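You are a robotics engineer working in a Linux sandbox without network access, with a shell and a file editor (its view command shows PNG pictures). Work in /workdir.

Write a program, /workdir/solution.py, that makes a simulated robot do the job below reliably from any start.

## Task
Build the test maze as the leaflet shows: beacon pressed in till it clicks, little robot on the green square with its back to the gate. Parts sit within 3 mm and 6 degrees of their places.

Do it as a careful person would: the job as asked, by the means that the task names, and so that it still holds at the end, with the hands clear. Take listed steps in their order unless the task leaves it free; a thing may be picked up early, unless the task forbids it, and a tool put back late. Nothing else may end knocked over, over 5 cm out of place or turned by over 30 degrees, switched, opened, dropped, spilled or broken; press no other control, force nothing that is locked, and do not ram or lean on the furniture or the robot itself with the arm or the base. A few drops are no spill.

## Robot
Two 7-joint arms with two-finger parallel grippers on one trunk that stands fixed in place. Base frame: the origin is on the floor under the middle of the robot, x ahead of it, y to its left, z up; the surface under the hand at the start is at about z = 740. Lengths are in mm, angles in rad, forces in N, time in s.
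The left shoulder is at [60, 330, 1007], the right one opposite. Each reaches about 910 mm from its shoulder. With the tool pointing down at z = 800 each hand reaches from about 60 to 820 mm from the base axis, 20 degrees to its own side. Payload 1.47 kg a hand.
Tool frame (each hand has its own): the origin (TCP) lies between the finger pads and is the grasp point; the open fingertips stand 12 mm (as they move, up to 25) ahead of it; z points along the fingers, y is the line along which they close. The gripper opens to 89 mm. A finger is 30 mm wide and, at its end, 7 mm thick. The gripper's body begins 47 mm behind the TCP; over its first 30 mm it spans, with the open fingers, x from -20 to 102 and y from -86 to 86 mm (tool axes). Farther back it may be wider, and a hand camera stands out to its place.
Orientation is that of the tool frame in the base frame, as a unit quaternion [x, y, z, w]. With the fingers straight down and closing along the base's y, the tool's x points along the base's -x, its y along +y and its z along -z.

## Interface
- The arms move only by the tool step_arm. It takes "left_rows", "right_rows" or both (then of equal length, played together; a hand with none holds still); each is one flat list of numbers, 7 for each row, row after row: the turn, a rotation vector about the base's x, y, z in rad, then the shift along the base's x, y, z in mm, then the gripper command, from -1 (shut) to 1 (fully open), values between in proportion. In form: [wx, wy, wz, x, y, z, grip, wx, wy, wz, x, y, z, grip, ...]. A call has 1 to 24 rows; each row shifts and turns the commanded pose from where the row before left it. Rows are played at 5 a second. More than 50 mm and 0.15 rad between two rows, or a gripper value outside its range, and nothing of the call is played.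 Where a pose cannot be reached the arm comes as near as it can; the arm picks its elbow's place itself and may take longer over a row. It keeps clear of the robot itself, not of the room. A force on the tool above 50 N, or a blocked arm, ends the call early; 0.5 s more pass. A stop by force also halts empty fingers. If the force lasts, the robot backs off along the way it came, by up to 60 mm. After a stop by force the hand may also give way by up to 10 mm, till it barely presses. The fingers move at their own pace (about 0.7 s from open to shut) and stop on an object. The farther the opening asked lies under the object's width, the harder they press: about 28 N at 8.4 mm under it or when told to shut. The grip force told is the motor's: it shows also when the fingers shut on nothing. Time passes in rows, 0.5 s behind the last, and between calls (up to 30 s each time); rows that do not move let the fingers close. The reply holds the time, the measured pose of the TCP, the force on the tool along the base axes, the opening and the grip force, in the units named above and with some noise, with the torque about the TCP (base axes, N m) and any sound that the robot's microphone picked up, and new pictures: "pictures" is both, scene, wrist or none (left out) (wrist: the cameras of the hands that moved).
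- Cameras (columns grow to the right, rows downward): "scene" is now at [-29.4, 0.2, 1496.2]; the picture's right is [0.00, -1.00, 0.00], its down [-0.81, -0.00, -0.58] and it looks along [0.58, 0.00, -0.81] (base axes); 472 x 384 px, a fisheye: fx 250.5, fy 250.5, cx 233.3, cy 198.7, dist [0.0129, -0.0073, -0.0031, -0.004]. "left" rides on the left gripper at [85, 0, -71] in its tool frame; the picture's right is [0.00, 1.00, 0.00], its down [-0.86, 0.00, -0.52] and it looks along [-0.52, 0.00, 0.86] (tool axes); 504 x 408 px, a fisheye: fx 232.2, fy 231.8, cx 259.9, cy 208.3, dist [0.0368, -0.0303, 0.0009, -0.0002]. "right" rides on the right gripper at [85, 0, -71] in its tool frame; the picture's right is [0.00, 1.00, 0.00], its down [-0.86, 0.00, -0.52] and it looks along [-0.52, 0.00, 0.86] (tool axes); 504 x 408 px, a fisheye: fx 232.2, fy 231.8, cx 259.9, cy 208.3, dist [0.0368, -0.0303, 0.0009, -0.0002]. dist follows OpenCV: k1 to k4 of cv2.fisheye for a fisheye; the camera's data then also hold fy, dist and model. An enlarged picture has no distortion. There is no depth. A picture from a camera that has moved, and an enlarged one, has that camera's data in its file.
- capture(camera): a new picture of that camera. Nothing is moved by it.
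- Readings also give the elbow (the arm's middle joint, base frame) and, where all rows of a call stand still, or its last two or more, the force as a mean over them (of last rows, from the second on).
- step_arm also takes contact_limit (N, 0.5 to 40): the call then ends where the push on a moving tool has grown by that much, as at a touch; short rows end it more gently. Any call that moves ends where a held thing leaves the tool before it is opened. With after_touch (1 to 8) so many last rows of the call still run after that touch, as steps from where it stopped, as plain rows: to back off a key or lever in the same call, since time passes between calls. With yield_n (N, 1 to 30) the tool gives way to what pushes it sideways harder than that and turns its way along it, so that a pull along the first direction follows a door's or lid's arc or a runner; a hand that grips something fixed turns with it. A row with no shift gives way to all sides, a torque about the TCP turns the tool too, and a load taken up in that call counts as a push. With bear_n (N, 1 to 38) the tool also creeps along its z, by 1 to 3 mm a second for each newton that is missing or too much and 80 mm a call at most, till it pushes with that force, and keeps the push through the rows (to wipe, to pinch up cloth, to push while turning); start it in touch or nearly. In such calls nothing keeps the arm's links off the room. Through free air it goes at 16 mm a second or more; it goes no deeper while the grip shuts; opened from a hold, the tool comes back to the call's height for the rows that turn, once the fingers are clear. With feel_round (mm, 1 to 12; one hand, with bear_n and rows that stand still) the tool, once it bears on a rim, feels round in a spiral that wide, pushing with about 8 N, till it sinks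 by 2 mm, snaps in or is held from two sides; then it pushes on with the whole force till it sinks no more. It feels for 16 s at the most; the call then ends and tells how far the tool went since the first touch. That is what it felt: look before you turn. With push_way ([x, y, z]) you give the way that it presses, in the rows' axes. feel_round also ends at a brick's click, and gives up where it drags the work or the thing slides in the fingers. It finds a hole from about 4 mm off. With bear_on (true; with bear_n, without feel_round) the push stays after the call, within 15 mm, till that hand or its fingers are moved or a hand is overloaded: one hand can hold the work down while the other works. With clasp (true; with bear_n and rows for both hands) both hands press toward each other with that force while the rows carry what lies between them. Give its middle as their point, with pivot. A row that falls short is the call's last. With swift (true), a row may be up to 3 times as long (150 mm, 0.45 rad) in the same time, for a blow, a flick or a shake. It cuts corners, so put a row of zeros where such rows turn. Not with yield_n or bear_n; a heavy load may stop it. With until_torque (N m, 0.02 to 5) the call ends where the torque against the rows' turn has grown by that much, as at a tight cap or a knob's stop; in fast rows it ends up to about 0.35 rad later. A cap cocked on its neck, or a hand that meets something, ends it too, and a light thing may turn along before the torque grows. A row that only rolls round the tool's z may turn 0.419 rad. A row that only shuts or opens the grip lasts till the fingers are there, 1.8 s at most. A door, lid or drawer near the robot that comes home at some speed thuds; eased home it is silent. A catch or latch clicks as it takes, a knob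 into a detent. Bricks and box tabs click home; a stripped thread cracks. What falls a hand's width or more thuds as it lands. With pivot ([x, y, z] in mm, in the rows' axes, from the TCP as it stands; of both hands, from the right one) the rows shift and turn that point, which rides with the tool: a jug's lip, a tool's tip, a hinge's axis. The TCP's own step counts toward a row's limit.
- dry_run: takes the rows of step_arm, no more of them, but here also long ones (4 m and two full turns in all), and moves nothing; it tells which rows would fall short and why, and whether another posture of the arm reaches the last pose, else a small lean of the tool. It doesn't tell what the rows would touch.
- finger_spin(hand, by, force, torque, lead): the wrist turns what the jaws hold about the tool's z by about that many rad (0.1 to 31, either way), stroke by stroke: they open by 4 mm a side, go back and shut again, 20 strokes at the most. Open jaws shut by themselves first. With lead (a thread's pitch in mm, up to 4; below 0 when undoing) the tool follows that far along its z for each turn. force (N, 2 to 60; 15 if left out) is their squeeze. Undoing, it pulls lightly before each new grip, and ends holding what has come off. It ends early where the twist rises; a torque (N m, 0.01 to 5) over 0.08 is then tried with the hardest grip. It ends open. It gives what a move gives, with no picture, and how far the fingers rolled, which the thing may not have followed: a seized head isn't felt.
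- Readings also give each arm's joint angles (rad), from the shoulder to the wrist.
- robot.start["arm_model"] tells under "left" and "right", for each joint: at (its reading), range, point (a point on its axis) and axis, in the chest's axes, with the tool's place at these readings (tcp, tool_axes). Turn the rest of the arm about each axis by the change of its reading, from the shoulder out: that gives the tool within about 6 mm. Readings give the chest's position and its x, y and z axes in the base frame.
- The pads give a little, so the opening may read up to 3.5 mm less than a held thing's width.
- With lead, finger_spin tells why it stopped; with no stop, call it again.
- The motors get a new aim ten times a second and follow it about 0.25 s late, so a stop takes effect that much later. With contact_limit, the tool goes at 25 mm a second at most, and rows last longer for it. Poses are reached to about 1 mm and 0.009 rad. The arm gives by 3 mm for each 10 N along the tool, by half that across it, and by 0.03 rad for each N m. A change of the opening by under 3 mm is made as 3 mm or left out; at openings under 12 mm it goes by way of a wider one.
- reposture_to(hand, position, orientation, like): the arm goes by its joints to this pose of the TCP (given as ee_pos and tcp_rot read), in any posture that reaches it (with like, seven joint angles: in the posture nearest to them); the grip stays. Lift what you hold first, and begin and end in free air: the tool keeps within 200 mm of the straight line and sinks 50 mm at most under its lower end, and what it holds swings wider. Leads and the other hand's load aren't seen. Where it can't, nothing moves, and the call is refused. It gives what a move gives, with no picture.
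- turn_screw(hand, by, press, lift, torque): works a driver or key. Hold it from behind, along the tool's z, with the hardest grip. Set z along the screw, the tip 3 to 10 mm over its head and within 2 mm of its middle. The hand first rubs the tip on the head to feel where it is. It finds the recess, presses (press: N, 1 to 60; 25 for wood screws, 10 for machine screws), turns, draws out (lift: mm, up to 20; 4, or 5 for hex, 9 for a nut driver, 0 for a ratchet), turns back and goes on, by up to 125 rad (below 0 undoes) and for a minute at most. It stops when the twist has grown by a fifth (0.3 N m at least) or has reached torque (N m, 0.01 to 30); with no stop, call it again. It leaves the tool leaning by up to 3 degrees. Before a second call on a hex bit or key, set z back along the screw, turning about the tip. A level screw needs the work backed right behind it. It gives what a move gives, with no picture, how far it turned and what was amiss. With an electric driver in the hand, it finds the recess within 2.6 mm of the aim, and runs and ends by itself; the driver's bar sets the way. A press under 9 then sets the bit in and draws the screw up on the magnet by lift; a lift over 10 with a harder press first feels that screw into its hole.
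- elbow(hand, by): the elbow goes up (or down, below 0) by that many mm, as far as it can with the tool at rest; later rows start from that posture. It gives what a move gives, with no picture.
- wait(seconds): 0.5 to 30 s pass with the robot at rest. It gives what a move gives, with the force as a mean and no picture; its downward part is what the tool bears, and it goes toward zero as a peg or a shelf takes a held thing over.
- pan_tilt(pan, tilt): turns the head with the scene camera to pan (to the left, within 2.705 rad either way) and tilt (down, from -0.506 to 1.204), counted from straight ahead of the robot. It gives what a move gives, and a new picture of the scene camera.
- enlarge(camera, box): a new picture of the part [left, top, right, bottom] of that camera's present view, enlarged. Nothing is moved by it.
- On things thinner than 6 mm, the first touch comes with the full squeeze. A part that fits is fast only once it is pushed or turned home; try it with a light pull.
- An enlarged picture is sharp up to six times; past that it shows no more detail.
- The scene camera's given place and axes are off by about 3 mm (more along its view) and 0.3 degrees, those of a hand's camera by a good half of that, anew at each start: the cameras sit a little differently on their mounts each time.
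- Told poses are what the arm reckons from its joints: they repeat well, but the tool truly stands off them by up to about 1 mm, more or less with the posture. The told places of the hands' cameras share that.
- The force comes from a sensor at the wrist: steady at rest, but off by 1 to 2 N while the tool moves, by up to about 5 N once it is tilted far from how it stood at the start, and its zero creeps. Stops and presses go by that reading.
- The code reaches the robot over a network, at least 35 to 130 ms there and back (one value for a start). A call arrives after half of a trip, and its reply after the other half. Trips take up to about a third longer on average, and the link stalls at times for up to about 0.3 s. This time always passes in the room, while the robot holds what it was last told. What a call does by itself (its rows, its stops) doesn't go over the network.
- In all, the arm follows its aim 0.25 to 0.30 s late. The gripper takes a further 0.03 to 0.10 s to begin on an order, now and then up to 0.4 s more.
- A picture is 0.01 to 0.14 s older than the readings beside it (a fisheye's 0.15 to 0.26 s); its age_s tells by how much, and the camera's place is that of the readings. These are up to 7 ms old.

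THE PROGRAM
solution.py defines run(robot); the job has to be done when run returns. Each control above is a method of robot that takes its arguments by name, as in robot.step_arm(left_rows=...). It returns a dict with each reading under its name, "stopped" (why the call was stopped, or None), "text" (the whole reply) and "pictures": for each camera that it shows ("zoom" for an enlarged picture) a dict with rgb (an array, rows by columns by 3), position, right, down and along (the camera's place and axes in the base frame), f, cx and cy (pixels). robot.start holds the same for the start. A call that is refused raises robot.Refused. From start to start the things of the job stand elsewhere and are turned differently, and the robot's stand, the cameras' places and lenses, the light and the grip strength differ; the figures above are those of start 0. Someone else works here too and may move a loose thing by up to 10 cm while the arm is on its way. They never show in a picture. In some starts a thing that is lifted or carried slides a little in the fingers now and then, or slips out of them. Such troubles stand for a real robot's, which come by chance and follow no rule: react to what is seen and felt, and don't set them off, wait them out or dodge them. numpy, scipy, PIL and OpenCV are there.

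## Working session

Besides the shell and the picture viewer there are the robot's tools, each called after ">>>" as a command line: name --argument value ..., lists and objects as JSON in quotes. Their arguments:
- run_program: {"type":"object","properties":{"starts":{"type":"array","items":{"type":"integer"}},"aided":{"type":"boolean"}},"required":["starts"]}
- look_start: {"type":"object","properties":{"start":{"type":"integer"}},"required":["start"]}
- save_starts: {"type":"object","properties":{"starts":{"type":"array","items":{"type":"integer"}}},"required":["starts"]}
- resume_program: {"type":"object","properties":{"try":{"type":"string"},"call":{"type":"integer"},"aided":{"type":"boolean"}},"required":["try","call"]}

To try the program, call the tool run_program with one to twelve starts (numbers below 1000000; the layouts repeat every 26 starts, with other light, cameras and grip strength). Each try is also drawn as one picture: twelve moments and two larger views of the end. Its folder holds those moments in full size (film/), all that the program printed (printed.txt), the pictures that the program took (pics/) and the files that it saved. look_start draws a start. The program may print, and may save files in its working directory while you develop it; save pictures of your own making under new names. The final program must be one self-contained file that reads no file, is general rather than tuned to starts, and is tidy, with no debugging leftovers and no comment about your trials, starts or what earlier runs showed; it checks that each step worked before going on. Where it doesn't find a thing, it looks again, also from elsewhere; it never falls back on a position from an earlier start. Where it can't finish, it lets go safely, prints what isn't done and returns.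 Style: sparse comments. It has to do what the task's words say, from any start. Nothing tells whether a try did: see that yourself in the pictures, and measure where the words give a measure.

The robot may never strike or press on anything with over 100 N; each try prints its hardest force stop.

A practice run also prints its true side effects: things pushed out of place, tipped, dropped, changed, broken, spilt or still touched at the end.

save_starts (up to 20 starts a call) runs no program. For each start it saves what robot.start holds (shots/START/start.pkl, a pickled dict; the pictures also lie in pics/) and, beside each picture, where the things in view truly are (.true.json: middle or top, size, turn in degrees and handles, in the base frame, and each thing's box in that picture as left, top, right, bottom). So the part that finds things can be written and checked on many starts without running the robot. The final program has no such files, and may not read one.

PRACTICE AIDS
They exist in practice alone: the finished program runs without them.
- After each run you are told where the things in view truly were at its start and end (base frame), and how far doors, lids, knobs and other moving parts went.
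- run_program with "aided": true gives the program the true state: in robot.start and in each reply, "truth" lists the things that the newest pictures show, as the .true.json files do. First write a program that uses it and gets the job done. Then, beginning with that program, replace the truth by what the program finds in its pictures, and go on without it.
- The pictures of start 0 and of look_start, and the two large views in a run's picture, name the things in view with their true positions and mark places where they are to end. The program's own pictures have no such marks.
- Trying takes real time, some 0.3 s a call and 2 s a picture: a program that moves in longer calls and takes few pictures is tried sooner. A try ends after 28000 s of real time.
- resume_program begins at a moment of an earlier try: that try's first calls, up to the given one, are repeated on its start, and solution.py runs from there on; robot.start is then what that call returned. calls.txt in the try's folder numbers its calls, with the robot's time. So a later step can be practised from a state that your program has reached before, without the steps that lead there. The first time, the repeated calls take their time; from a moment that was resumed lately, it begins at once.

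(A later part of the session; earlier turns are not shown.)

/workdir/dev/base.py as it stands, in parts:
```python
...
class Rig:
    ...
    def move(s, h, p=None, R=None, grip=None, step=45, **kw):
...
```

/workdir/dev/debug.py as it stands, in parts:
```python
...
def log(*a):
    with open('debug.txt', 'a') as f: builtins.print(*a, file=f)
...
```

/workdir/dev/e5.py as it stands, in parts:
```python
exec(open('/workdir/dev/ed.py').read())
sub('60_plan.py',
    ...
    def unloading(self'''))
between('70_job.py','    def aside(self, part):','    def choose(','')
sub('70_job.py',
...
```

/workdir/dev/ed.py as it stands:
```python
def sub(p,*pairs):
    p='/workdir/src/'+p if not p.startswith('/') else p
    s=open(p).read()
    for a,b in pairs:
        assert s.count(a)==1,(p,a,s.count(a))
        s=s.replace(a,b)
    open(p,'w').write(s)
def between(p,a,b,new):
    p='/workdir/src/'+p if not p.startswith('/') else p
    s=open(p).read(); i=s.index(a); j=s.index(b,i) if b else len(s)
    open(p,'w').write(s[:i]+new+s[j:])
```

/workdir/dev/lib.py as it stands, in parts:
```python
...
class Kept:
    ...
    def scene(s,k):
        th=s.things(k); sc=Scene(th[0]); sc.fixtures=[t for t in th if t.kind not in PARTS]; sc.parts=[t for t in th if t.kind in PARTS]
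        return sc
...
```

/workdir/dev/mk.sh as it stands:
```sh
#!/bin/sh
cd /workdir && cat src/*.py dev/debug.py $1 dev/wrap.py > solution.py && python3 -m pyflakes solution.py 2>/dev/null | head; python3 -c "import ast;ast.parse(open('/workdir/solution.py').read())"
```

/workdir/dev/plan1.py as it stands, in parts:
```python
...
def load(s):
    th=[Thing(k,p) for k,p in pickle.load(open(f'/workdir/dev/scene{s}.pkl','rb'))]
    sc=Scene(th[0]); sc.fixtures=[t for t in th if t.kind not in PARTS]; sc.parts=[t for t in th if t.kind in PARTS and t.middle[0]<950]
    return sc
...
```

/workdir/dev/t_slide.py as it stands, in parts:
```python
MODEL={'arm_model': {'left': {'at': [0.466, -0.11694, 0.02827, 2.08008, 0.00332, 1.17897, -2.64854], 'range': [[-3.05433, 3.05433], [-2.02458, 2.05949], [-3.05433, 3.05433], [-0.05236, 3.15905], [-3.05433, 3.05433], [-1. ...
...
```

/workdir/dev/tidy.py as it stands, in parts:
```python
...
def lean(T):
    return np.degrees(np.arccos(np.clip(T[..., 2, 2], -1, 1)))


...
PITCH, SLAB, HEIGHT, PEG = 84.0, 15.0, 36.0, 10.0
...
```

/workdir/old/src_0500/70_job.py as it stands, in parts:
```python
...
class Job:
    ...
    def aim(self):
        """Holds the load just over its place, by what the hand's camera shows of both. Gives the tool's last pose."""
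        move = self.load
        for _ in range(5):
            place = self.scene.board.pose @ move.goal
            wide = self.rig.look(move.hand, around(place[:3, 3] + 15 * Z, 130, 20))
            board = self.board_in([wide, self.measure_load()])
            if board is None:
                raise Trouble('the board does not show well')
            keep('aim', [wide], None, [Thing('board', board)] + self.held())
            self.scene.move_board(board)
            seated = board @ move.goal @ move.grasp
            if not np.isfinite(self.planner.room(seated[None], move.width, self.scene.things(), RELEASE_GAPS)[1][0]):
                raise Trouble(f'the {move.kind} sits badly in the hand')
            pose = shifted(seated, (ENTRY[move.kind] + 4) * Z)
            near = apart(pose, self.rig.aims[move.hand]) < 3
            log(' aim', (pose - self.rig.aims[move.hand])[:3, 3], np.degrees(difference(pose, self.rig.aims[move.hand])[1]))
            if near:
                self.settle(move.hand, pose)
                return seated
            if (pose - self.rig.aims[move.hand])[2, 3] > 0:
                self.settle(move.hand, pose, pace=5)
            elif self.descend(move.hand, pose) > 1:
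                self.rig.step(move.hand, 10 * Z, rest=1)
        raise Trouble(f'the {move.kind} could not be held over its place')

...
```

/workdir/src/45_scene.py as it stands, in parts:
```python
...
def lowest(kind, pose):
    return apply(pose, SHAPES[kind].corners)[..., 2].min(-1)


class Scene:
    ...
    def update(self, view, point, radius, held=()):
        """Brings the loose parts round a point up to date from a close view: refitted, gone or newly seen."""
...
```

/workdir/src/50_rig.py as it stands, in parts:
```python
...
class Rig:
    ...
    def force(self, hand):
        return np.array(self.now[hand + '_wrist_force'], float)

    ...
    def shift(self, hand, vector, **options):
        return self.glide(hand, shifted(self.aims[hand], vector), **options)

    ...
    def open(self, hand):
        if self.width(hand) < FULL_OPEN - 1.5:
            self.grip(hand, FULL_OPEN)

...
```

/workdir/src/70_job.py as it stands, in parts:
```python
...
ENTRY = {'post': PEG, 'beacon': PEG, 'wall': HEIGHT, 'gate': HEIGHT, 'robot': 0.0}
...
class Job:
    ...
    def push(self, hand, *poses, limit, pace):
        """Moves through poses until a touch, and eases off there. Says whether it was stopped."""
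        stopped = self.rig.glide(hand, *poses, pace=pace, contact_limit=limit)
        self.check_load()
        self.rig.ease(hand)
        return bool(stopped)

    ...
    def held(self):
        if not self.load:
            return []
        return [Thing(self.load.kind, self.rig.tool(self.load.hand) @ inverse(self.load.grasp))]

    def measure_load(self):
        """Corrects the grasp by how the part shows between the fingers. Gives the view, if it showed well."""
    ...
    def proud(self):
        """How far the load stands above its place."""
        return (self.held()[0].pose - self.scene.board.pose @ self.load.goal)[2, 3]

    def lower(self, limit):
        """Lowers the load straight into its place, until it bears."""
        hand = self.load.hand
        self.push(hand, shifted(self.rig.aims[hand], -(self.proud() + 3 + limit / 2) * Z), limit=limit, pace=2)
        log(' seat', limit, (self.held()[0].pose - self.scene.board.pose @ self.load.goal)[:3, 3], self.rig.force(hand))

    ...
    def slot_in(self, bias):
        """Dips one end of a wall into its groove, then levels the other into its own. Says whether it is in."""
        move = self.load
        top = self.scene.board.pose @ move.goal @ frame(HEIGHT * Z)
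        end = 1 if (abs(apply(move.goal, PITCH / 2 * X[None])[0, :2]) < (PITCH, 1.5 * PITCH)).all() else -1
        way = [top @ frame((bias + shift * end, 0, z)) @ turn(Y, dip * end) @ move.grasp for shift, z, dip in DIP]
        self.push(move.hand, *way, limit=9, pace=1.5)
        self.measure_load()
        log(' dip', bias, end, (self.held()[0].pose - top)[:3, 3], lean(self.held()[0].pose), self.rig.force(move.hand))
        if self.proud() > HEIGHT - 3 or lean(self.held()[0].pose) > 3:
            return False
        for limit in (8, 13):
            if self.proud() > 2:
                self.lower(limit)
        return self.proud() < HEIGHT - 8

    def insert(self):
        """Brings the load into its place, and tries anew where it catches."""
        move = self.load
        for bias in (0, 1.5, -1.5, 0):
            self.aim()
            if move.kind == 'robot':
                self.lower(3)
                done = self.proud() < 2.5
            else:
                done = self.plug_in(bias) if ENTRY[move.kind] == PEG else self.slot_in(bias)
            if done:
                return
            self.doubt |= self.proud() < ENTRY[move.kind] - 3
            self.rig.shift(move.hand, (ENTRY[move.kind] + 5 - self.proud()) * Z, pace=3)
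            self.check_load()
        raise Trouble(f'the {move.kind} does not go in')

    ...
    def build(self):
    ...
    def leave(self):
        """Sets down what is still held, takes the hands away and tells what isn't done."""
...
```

View /workdir/pics/m.png

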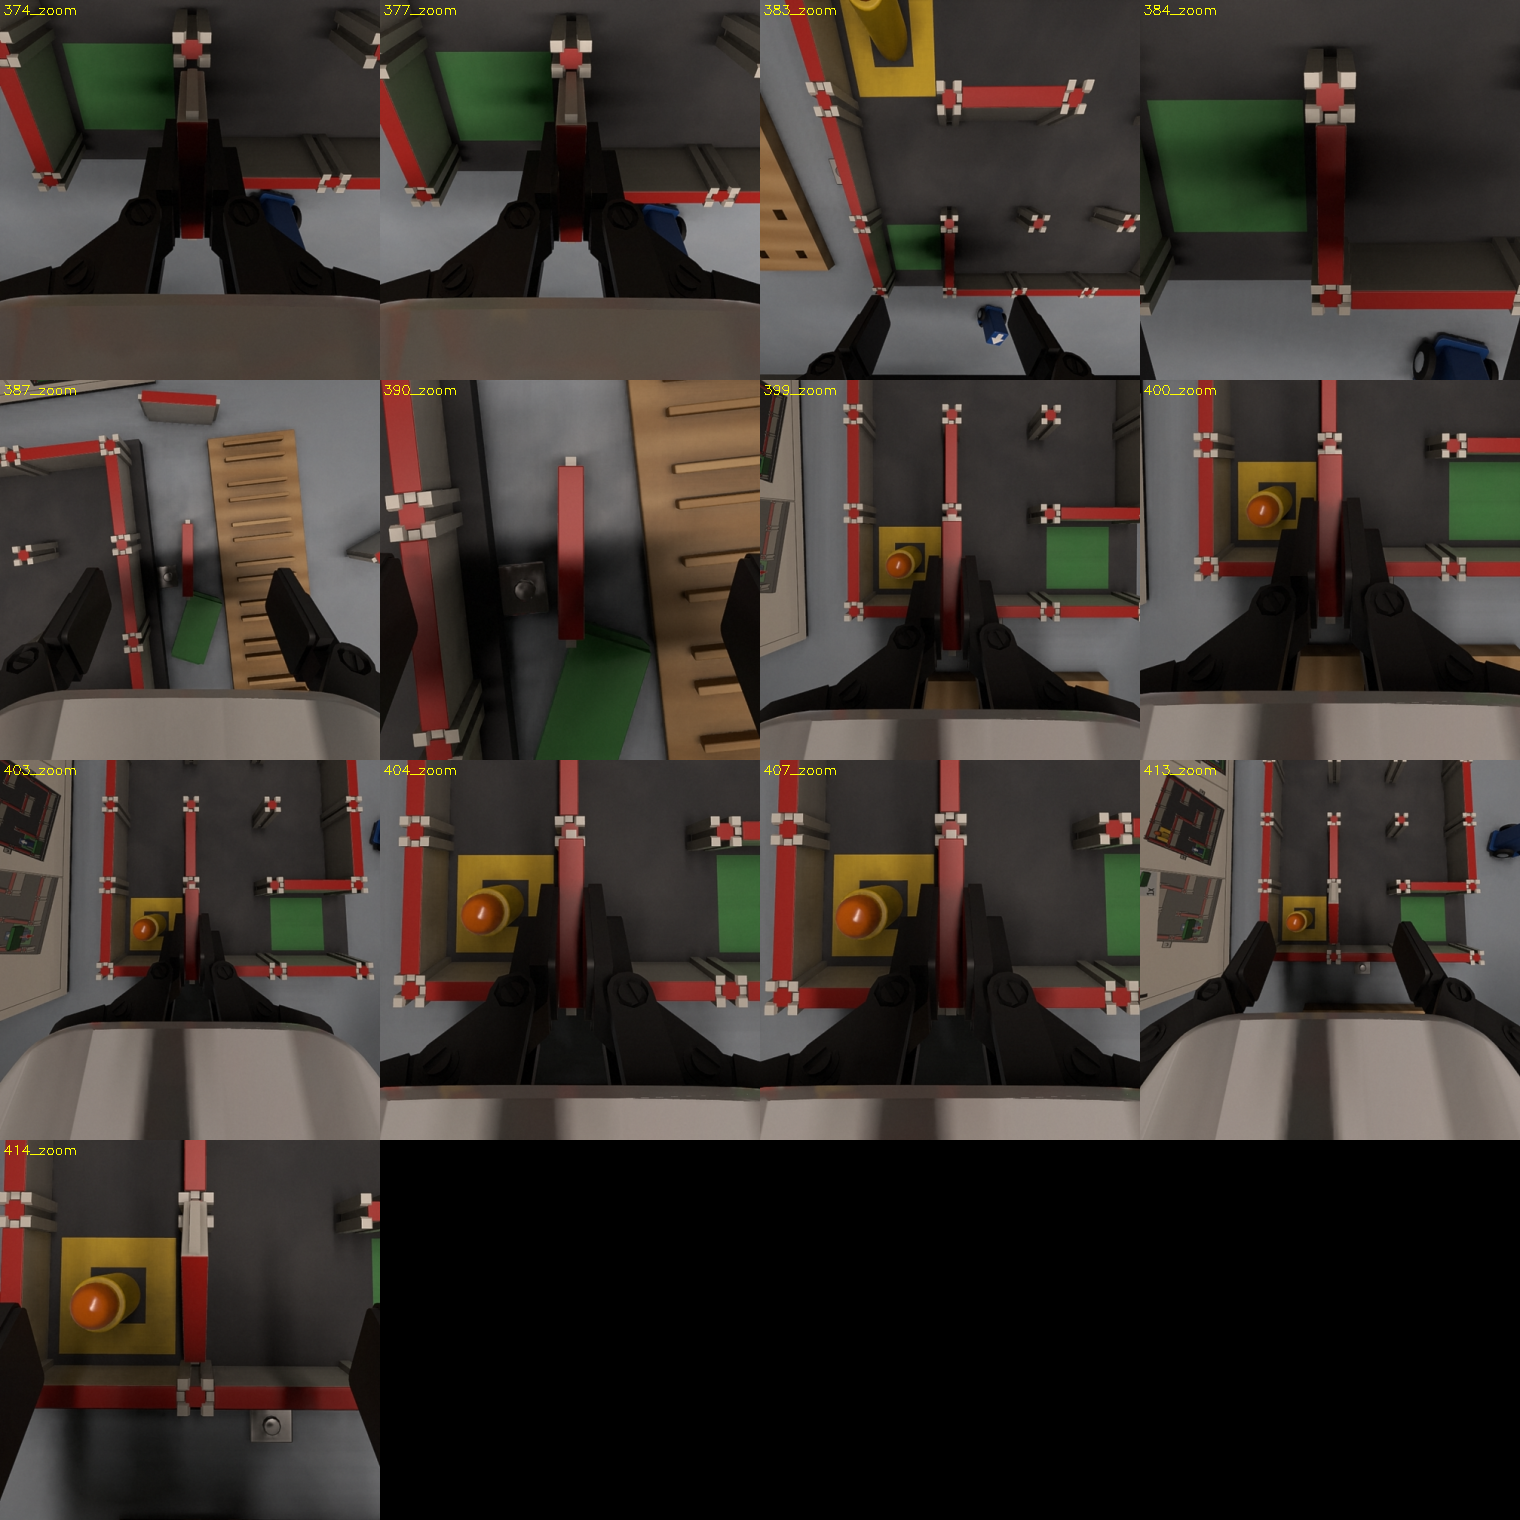

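```bash
cd /workdir; grep -h " seat 8" runs/04[1-9]*/debug.txt runs/05*/debug.txt | wc -l; grep -h -B2 -A5 " seat 13" runs/04[1-9]*/debug.txt runs/05*/debug.txt | grep " dip\| seat\|placed \|^--" | cut -c1-130 | head -90
```

```text
240
 dip 1.5 -1 [ 0.33 -0.38 -4.92] 0.25794644090820645 [ 0.3  2.  -0.3]
 seat 8 [ 0.46 -0.61 27.26] [ 1.   0.4 -0.3]
 seat 13 [ 0.71 -0.48 26.42] [ 1.  -0.1 -0.4]
   [k172 placed c611]
 placed post [ 0.32 -0.17  0.64] 0.9 1.3 0.77 0.77 all 0.75 rival 0.47
--
 dip 0 -1 [-0.06  0.11 -4.68] 0.311690973130789 [-0.8 -1.   0.4]
 seat 8 [-0.15 -0.57  3.75] [-0.5 -4.1  1.2]
 seat 13 [-0.03 -0.33  2.55] [-1.  -2.3  1.5]
   [k196 placed c722]
 placed gate [-0.14  0.44 -0.36] 0.6 0.4 0.94 0.92 all 0.94 rival 0.82
--
 dip 0 1 [ 0.28 -0.35 -3.49] 0.07207706646235226 [-0.1 -0.2 -0.4]
 seat 8 [ 0.63 -0.3  32.51] [-0.3 -0.4 -0.1]
 seat 13 [ 0.84 -0.01 32.33] [-0.1 -0.4  0.1]
--
 dip 1.5 1 [-0.49 -3.18 -3.22] 0.16311174195541087 [ 0.  -0.4  1.1]
 seat 8 [-0.43 -3.6  32.08] [-0.2 -0.2 -0.2]
 seat 13 [ 0.67 -2.74 27.22] [ 0.1 -0.5 -1.8]
   [k087 placed c295]
 placed post [0.35 0.12 0.15] 0.4 0.3 0.77 0.77 all 0.77 rival 0.40
--
 dip 1.5 -1 [ 0.55  0.49 -4.11] 0.40096005888060815 [-0.8  2.4  0.6]
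 seat 8 [ 0.58  0.72 30.33] [-0.4  1.4  1.2]
 seat 13 [ 0.58  0.83 30.01] [-0.3  1.2  1.5]
--
 dip -1.5 -1 [-0.28  0.52 -4.93] 0.7065085567143466 [0.3 1.2 0. ]
 seat 8 [-0.1   0.72 30.69] [0.5 0.9 0.7]
 seat 13 [ 0.46  0.86 30.47] [-0.3  1.   1.3]
--
 dip 0 -1 [-0.44  0.57 -4.39] 0.33119207402302114 [0.5 3.2 1.4]
 seat 8 [-0.37  0.5  30.5 ] [-0.1  1.9  1.6]
 seat 13 [-0.02  0.99 30.04] [-0.1  2.9  1.8]
--
 dip 0 -1 [ 0.15  0.07 -4.7 ] 0.11469367208310086 [ 0.2  0.6 -0.3]
 seat 8 [ 0.56  0.63 27.23] [ 0.1  0.9 -0.4]
 seat 13 [ 1.45 -1.76 10.49] [-0.2  0.1  0.6]
   [k088 placed c302]
--
 dip 0 1 [ 0.49 -0.01 -4.84] 0.27633314303579315 [-0.3  0.  -0.1]
 seat 8 [0.45 0.65 2.14] [-0.4  0.2  0.9]
 seat 13 [0.75 0.95 2.14] [-0.8  0.   1.1]
   [k125 placed c411]
 placed wall [0.52 0.58 0.59] 1.1 0.6 0.99 1.00 all 0.96 rival 0.85
--
 dip 0 1 [-0.   -0.47 -4.83] 0.2501923933955247 [-0.4  0.2  1.6]
 seat 8 [ 0.71  0.82 21.85] [-0.1  0.7 -0.3]
 seat 13 [ 1.16 -0.01 18.14] [-0.2  0.4  0.3]
   [k076 placed c269]
   [k077 placed c274]
--
 dip 0 -1 [ 0.33 -0.29 -4.11] 0.09565548251588733 [0.4 0.3 0.9]
 seat 8 [ 0.4  -0.65 31.84] [0.3 0.3 1. ]
 seat 13 [ 0.5  -1.08 31.61] [ 0.2 -0.3  1.5]
--
 dip 1.5 -1 [-0.41  2.03 -5.26] 0.6159582939710999 [ 0.6 -0.8 -0.2]
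 seat 8 [0.48 0.08 2.59] [ 1.4 -2.5  0.7]
 seat 13 [-0.31  0.37 -2.18] [ 1.9 -3.4  0.7]
   [k077 placed c277]
 placed wall [-0.42  0.52 -0.62] 0.8 0.5 0.85 0.75 all 0.97 rival 0.95
--
 dip 0 1 [ 1.23 -0.32 -3.53] 2.430305314745164 [ 0.1  0.  -0.2]
 seat 8 [ 2.09  0.29 29.97] [-0.3  0.1  0. ]
 seat 13 [ 2.19  0.94 30.09] [-0.6  0.1  0.5]
--
 dip 1.5 1 [ 0.58 -2.27 -4.54] 0.7230371026506222 [-0.2  0.4  0.9]
 seat 8 [ 0.52 -1.55 31.2 ] [0.  0.1 0.9]
 seat 13 [ 0.77 -1.48 31.33] [-0.6 -0.4  1. ]
--
 dip -1.5 1 [-1.85 -0.43 -4.66] 0.5552718531851057 [-0.3 -0.1  2.1]
 seat 8 [-1.42 -0.22 31.27] [-0.7 -0.1  1.7]
 seat 13 [-1.64 -0.04 31.08] [-0.8  0.4  1.2]
--
 dip 0 1 [-0.85 -0.51 -4.54] 0.5851058412351704 [ 0.1 -0.1  1.3]
 seat 8 [ 0.15 -0.52 31.6 ] [-0.8 -0.4  1.6]
 seat 13 [ 0.8  -0.61 31.54] [-0.8  0.2  1.3]
--
 dip 0 -1 [-0.72 -0.25 -5.19] 0.38331503534676964 [-0.2  1.1 -0.6]
 seat 8 [ 1.02 -0.46 30.64] [-0.1  1.   0.7]
 seat 13 [ 0.34 -0.13 30.57] [0.7 0.5 0.2]
--
 dip 1.5 -1 [-0.42  1.25 -5.13] 0.20078561522787375 [-0.4  0.3  1.5]
 seat 8 [ 0.07  1.62 30.89] [0.  0.3 1.2]
 seat 13 [ 0.92  1.25 30.86] [-0.2  0.2  0.9]
--
 dip 0 -1 [ 0.3   0.44 -4.76] 0.30993661879814854 [0.4 0.8 1.5]
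 seat 8 [ 0.82  0.16 31.04] [-0.5  0.7  1.4]
 seat 13 [ 1.19  0.23 29.88] [0.5 0.9 1.3]
```

```bash
cd /workdir; python3 - <<'E'
exec(open('/workdir/dev/ed.py').read())
sub('70_job.py',
('''        self.push(move.hand, *way, limit=9, pace=1.5)
        self.measure_load()
        log(' dip', bias, end, (self.held()[0].pose - top)[:3, 3], lean(self.held()[0].pose), self.rig.force(move.hand))
        if self.proud() > HEIGHT - 3 or lean(self.held()[0].pose) > 3:
            return False
        for limit in (8, 13):
            if self.proud() > 2:
                self.lower(limit)
        return self.proud() < HEIGHT - 8
''','''        self.push(move.hand, *way, limit=9, pace=1.5)
        if not self.in_grooves(3):
            return False
        for limit in (8, 13):
            if self.proud() > 2:
                self.lower(limit)
        return self.proud() < 4 or self.in_grooves(8)

    def in_grooves(self, depth):
        """Whether the held wall is seen to be level and this deep between its posts."""
        self.measure_load()
        log(' dip', depth, self.proud(), lean(self.held()[0].pose), self.rig.force(self.load.hand))
        return self.proud() < HEIGHT - depth and lean(self.held()[0].pose) < 3
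'''),
('''            self.rig.shift(move.hand, (ENTRY[move.kind] + 5 - self.proud()) * Z, pace=3)
''','''            place = self.scene.board.pose @ move.goal
            sunk = lowest(move.kind, place) + ENTRY[move.kind] - lowest(move.kind, self.held()[0].pose)
            self.rig.shift(move.hand, (sunk + 5) * Z, pace=3)
'''))
E
sh dev/mk.sh; tail -3 runs/056_start1002/calls.txt
```

```text
846 1236.5 s enlarge
847 1240.4 s reposture_to
848 1242.0 s reposture_to
```

>>> resume_program --try "056_start1002" --call 592

```text
start 1002: the program ran to its end; ended at 941 s after 0 calls; force stops 0; side effects: none; picture: runs/057_start1002/film.png
truly, at the start (base frame, mm): maze post middle [424.0, 410.0, 763.0], turned 33.0 degrees; maze post middle [767.0, 273.0, 763.0], turned 140.0 degrees; maze post middle [359.0, 352.0, 763.0], turned 5.0 degrees; maze post middle [368.0, 234.0, 763.0], turned 91.0 degrees; maze post middle [813.0, 347.0, 763.0], turned 122.0 degrees; maze post middle [624.0, 452.0, 763.0], turned 46.0 degrees; maze wall middle [734.0, -328.0, 763.0], turned 128.0 degrees; maze wall middle [402.0, 18.0, 758.0], turned 3.0 degrees; maze wall middle [526.0, -195.0, 762.0], turned 100.0 degrees; maze wall middle [405.0, -304.0, 758.0], turned -16.0 degrees; maze wall middle [793.0, -154.0, 745.0], turned 99.0 degrees; maze wall middle [783.0, 76.0, 758.0], turned 99.0 degrees; green gate middle [356.0, -113.0, 758.0], turned 39.0 degrees; little robot middle [668.0, 525.0, 766.0], turned -108.0 degrees; beacon middle [704.0, 447.0, 752.0], turned 158.0 degrees; post holder middle [600.0, 350.0, 748.0], turned -90.0 degrees
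truly, at the end (base frame, mm): maze post middle [658.0, 134.0, 768.0], turned 0.0 degrees; maze post middle [574.0, -34.0, 768.0], turned 89.0 degrees; maze post middle [574.0, 50.0, 768.0], turned 0.0 degrees; maze post middle [658.0, -34.0, 768.0], turned 0.0 degrees; maze post middle [658.0, 50.0, 768.0], turned 90.0 degrees; maze post middle [574.0, 134.0, 768.0], turned 0.0 degrees; maze wall middle [575.0, 8.0, 773.0], turned -90.0 degrees; maze wall middle [659.0, 91.0, 773.0], turned 90.0 degrees; maze wall middle [658.0, 175.0, 773.0], turned 90.0 degrees; maze wall middle [658.0, -76.0, 773.0], turned 90.0 degrees; maze wall middle [552.0, -426.0, 758.0], turned -94.0 degrees; maze wall middle [532.0, 134.0, 773.0], turned 0.0 degrees; green gate middle [356.0, -113.0, 758.0], turned 39.0 degrees; little robot middle [668.0, 525.0, 766.0], turned -108.0 degrees; beacon middle [700.0, 176.0, 781.0], turned 90.0 degrees
EXC __init__
    self.rig, self.Refused = Rig(robot), robot.Refused
                             ~~~^^^^^^^
  File "solution.py", line 1372, in __init__
    self.mounts = {hand: inverse(self.tool(hand)) @ camera_pose(self.lenses[hand]) for hand in HANDS}
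                                                                ~~~~~~~~~~~^^^^^^
KeyError: 'left'

real 0 cpu 0 calls 1 clock 941
```

```bash
cd /workdir; cat dev/t_slide.py; cat dev/t_scene.py | head -30
```

```text
MODEL={'arm_model': {'left': {'at': [0.466, -0.11694, 0.02827, 2.08008, 0.00332, 1.17897, -2.64854], 'range': [[-3.05433, 3.05433], [-2.02458, 2.05949], [-3.05433, 3.05433], [-0.05236, 3.15905], [-3.05433, 3.05433], [-1.65806, 3.10669], [-3.05433, 3.05433]], 'point': [[60.0, 330.0, 0.0], [60.0, 330.0, 0.0], [29.4, 345.4, 291.0], [75.3, 320.6, 297.1], [380.1, 156.7, 237.8], [380.1, 156.7, 237.8], [447.1, 120.8, 140.7]], 'axis': [[0.0, 0.0, -1.0], [0.4494, 0.8933, 0.0], [0.1043, -0.0525, -0.9932], [0.4742, 0.8804, 0.0033], [-0.8141, 0.4371, 0.3824], [0.4731, 0.881, 0.0003], [0.0003, -0.0005, 1.0]], 'slides': [False, False, False, False, False, False, False], 'tcp': [447.0, 120.8, -9.1], 'tool_axes': [[-1.0, -0.0001, 0.0003], [-0.0001, 1.0, 0.0005], [-0.0003, 0.0005, -1.0]]}, 'right': {'at': [1.40447, -0.56671, -0.82659, 2.13785, -0.41242, 1.42471, -2.41571], 'range': [[-3.05433, 3.05433], [-2.02458, 2.05949], [-3.05433, 3.05433], [-0.05236, 3.15905], [-3.05433, 3.05433], [-1.65806, 3.10669], [-3.05433, 3.05433]], 'point': [[60.0, -330.0, 0.0], [60.0, -330.0, 0.0], [34.0, -485.1, 247.2], [77.0, -461.9, 266.3], [358.6, -253.1, 286.4], [358.6, -253.1, 286.4], [415.5, -202.8, 189.3]], 'axis': [[0.0, 0.0, 1.0], [-0.9862, 0.1655, 0.0], [-0.0889, -0.5295, 0.8437], [-0.5653, 0.7242, 0.395], [0.7395, 0.6571, -0.1465], [-0.6644, 0.7474, -0.0016], [0.0004, -0.0018, -1.0]], 'slides': [False, False, False, False, False, False, False], 'tcp': [415.5, -203.1, 39.5], 'tool_axes': [[-1.0, -0.0009, -0.0004], [-0.0009, 1.0, -0.0018], [0.0004, -0.0018, -1.0]]}}, 'chest position':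 [-0.0, 0.1, 1007.0]}

def run(robot):
    start = dict(robot.start); start.update(MODEL)
    pics = {}
    for c in ('scene', 'left', 'right'):
        r = robot.capture(camera=c); pics.update(r['pictures']); start.update({k: v for k, v in r.items() if k != 'pictures'})
    r = robot.wait(seconds=0.5); start.update({k: v for k, v in r.items() if k != 'pictures'})
    start['pictures'] = pics; robot.start = start
    job = Job(robot); job.rig.clicked = True
    job.survey()
    for kind, goals in job.steps:
        for goal in goals:
            part = job.standing_in(kind, goal)
            if part is None: part = Thing(kind, job.scene.board.pose @ goal); job.scene.parts.append(part); log('added', kind)
            part.goal = goal
    job.scene.parts = job.scene.placed(); job.scene.move_board(job.scene.board.pose)
    job.build(); job.leave()

def run(robot):
    import pickle
    job = Job(robot)
    job.survey()
    pickle.dump([(t.kind, t.pose) for t in job.scene.fixtures + job.scene.parts], open('scene.pkl', 'wb'))
    for hand in HANDS: job.park(hand)
```

```bash
cd /workdir; (head -1 dev/t_slide.py; cat <<'E'

def run(robot):
    start = dict(robot.start); start.update(MODEL)
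    pics = {}
    for c in ('scene', 'left', 'right'):
        r = robot.capture(camera=c); pics.update(r['pictures']); start.update({k: v for k, v in r.items() if k != 'pictures'})
    r = robot.wait(seconds=0.5); start.update({k: v for k, v in r.items() if k != 'pictures'})
    start['pictures'] = pics; robot.start = start
    job = Job(robot); job.rig.clicked = True
    job.build(); job.leave()
E
) > dev/t_resume.py; sh dev/mk.sh dev/t_resume.py
```

```text
(no output)
```

>>> resume_program --try "056_start1002" --call 592

```text
start 1002: the program ran to its end; ended at 1322 s after 248 calls; force stops 0; side effects: none; picture: runs/058_start1002/film.png
truly, at the start (base frame, mm): maze post middle [424.0, 410.0, 763.0], turned 33.0 degrees; maze post middle [767.0, 273.0, 763.0], turned 140.0 degrees; maze post middle [359.0, 352.0, 763.0], turned 5.0 degrees; maze post middle [368.0, 234.0, 763.0], turned 91.0 degrees; maze post middle [813.0, 347.0, 763.0], turned 122.0 degrees; maze post middle [624.0, 452.0, 763.0], turned 46.0 degrees; maze wall middle [734.0, -328.0, 763.0], turned 128.0 degrees; maze wall middle [402.0, 18.0, 758.0], turned 3.0 degrees; maze wall middle [526.0, -195.0, 762.0], turned 100.0 degrees; maze wall middle [405.0, -304.0, 758.0], turned -16.0 degrees; maze wall middle [793.0, -154.0, 745.0], turned 99.0 degrees; maze wall middle [783.0, 76.0, 758.0], turned 99.0 degrees; green gate middle [356.0, -113.0, 758.0], turned 39.0 degrees; little robot middle [668.0, 525.0, 766.0], turned -108.0 degrees; beacon middle [704.0, 447.0, 752.0], turned 158.0 degrees; post holder middle [600.0, 350.0, 748.0], turned -90.0 degrees
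truly, at the end (base frame, mm): maze post middle [658.0, 134.0, 768.0], turned 0.0 degrees; maze post middle [574.0, 50.0, 768.0], turned 0.0 degrees; maze post middle [658.0, 50.0, 768.0], turned 90.0 degrees; maze post middle [574.0, 134.0, 768.0], turned 0.0 degrees; maze wall middle [574.0, 8.0, 773.0], turned -89.0 degrees; maze wall middle [659.0, 91.0, 773.0], turned 90.0 degrees; maze wall middle [658.0, 175.0, 773.0], turned 90.0 degrees; maze wall middle [658.0, -76.0, 773.0], turned 90.0 degrees; maze wall middle [617.0, 50.0, 773.0], turned 0.0 degrees; maze wall middle [532.0, 134.0, 773.0], turned 0.0 degrees; green gate middle [490.0, 176.0, 773.0], turned 90.0 degrees; little robot middle [533.0, 177.0, 781.0], turned -90.0 degrees; beacon middle [700.0, 176.0, 781.0], turned 90.0 degrees
real 324 cpu 80 calls 249 clock 1322
```

```bash
cd /workdir; grep -A22 "^MOVE wall" runs/058_start1002/debug.txt | grep -v "\[k\|fits\|board" | cut -c1-160 | head -70; sh dev/mk.sh
```

```text
MOVE wall at [552, -426, 757] 180 [('right', 74, 0, 5.4), ('right', 74, 0, 6.4), ('right', 10, 0, 0.3)] 1066.2
  seen [ 0.11  1.04 -0.17] [0.03 0.1  0.08] 0.69
  descend False [ 0.33  0.31 -0.03]
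  seen [ 0.14  0.72 -0.15] [ 0.03  0.12 -0.06] 0.73
  descend False [ 0.4  -0.4   0.05]
  grip 74.2 [-0.2 -0.3 -0.5]
  carried None 0.5134354006205946 [ 0.03 -0.   -0.04  0.    0.02 -0.01 -0.01]
  load [0.58 0.05 0.46] [-0.1  -0.57  0.03] 0.88
  descend False [0.41 0.03 0.7 ]
  load [ 5.58 -0.11  6.31] [-0.31 -0.26 -0.28] 0.62
  descend True [0.98 0.31 5.59]
  release 5.0 83.9
MOVE wall at [525, -449, 744] 90 [('right', 74, 0, 6.4), ('right', 10, 0, 0.3)] 1114.2
  seen [ 0.39 -0.27 -0.12] [ 0.   -0.01 -0.01] 0.77
  descend False [-0.47  0.05  0.44]
  seen [ 0.67 -0.01  0.22] [0.01 0.02 0.04] 0.83
  descend False [ 0.14 -0.49 -0.  ]
  grip 74.2 [-0.1 -0.7 -0.1]
  carried None 1.0632490619720403 [-0.34 -0.06  0.39 -0.02 -0.16  0.14  0.1 ]
  load [ 0.15 -0.13  0.51] [-0.1   0.45  0.11] 0.85
  descend False [-0.27  0.25  0.27]
  load [-0.13  0.04  0.08] [ 0.02 -0.07 -0.05] 0.86
  descend True [0.29 0.2  6.25]
  release 5.0 83.9
MOVE wall at [525, -450, 757] 0 [('right', 10, 0, 0.3)] 1160.7
  seen [ 1.15  1.26 -0.17] [-0.   -0.    0.24] 0.82
  descend False [-0.29 -0.09 -0.28]
  seen [ 0.85  0.92 -0.  ] [0.02 0.01 0.21] 0.87
  descend False [0.21 0.26 0.34]
  grip 10.1 [ 0.1 -0.2  0.1]
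  carried None 0.7446599350065153 [-0.11  0.01  0.16 -0.01 -0.13  0.02  0.07]
  load [-0.01 -0.14 -0.12] [ 0.01 -0.21 -0.05] 0.91
 aim [  0.97  -0.7  -40.67] [-0.02 -0.08 -0.01]
  descend False [-0.11 -0.04 -0.28]
  load [ 0.05 -0.06 -0.08] [-0.03 -0.12  0.11] 0.87
 aim [ 0.04 -0.26 -0.34] [-0.01 -0.17  0.08]
```

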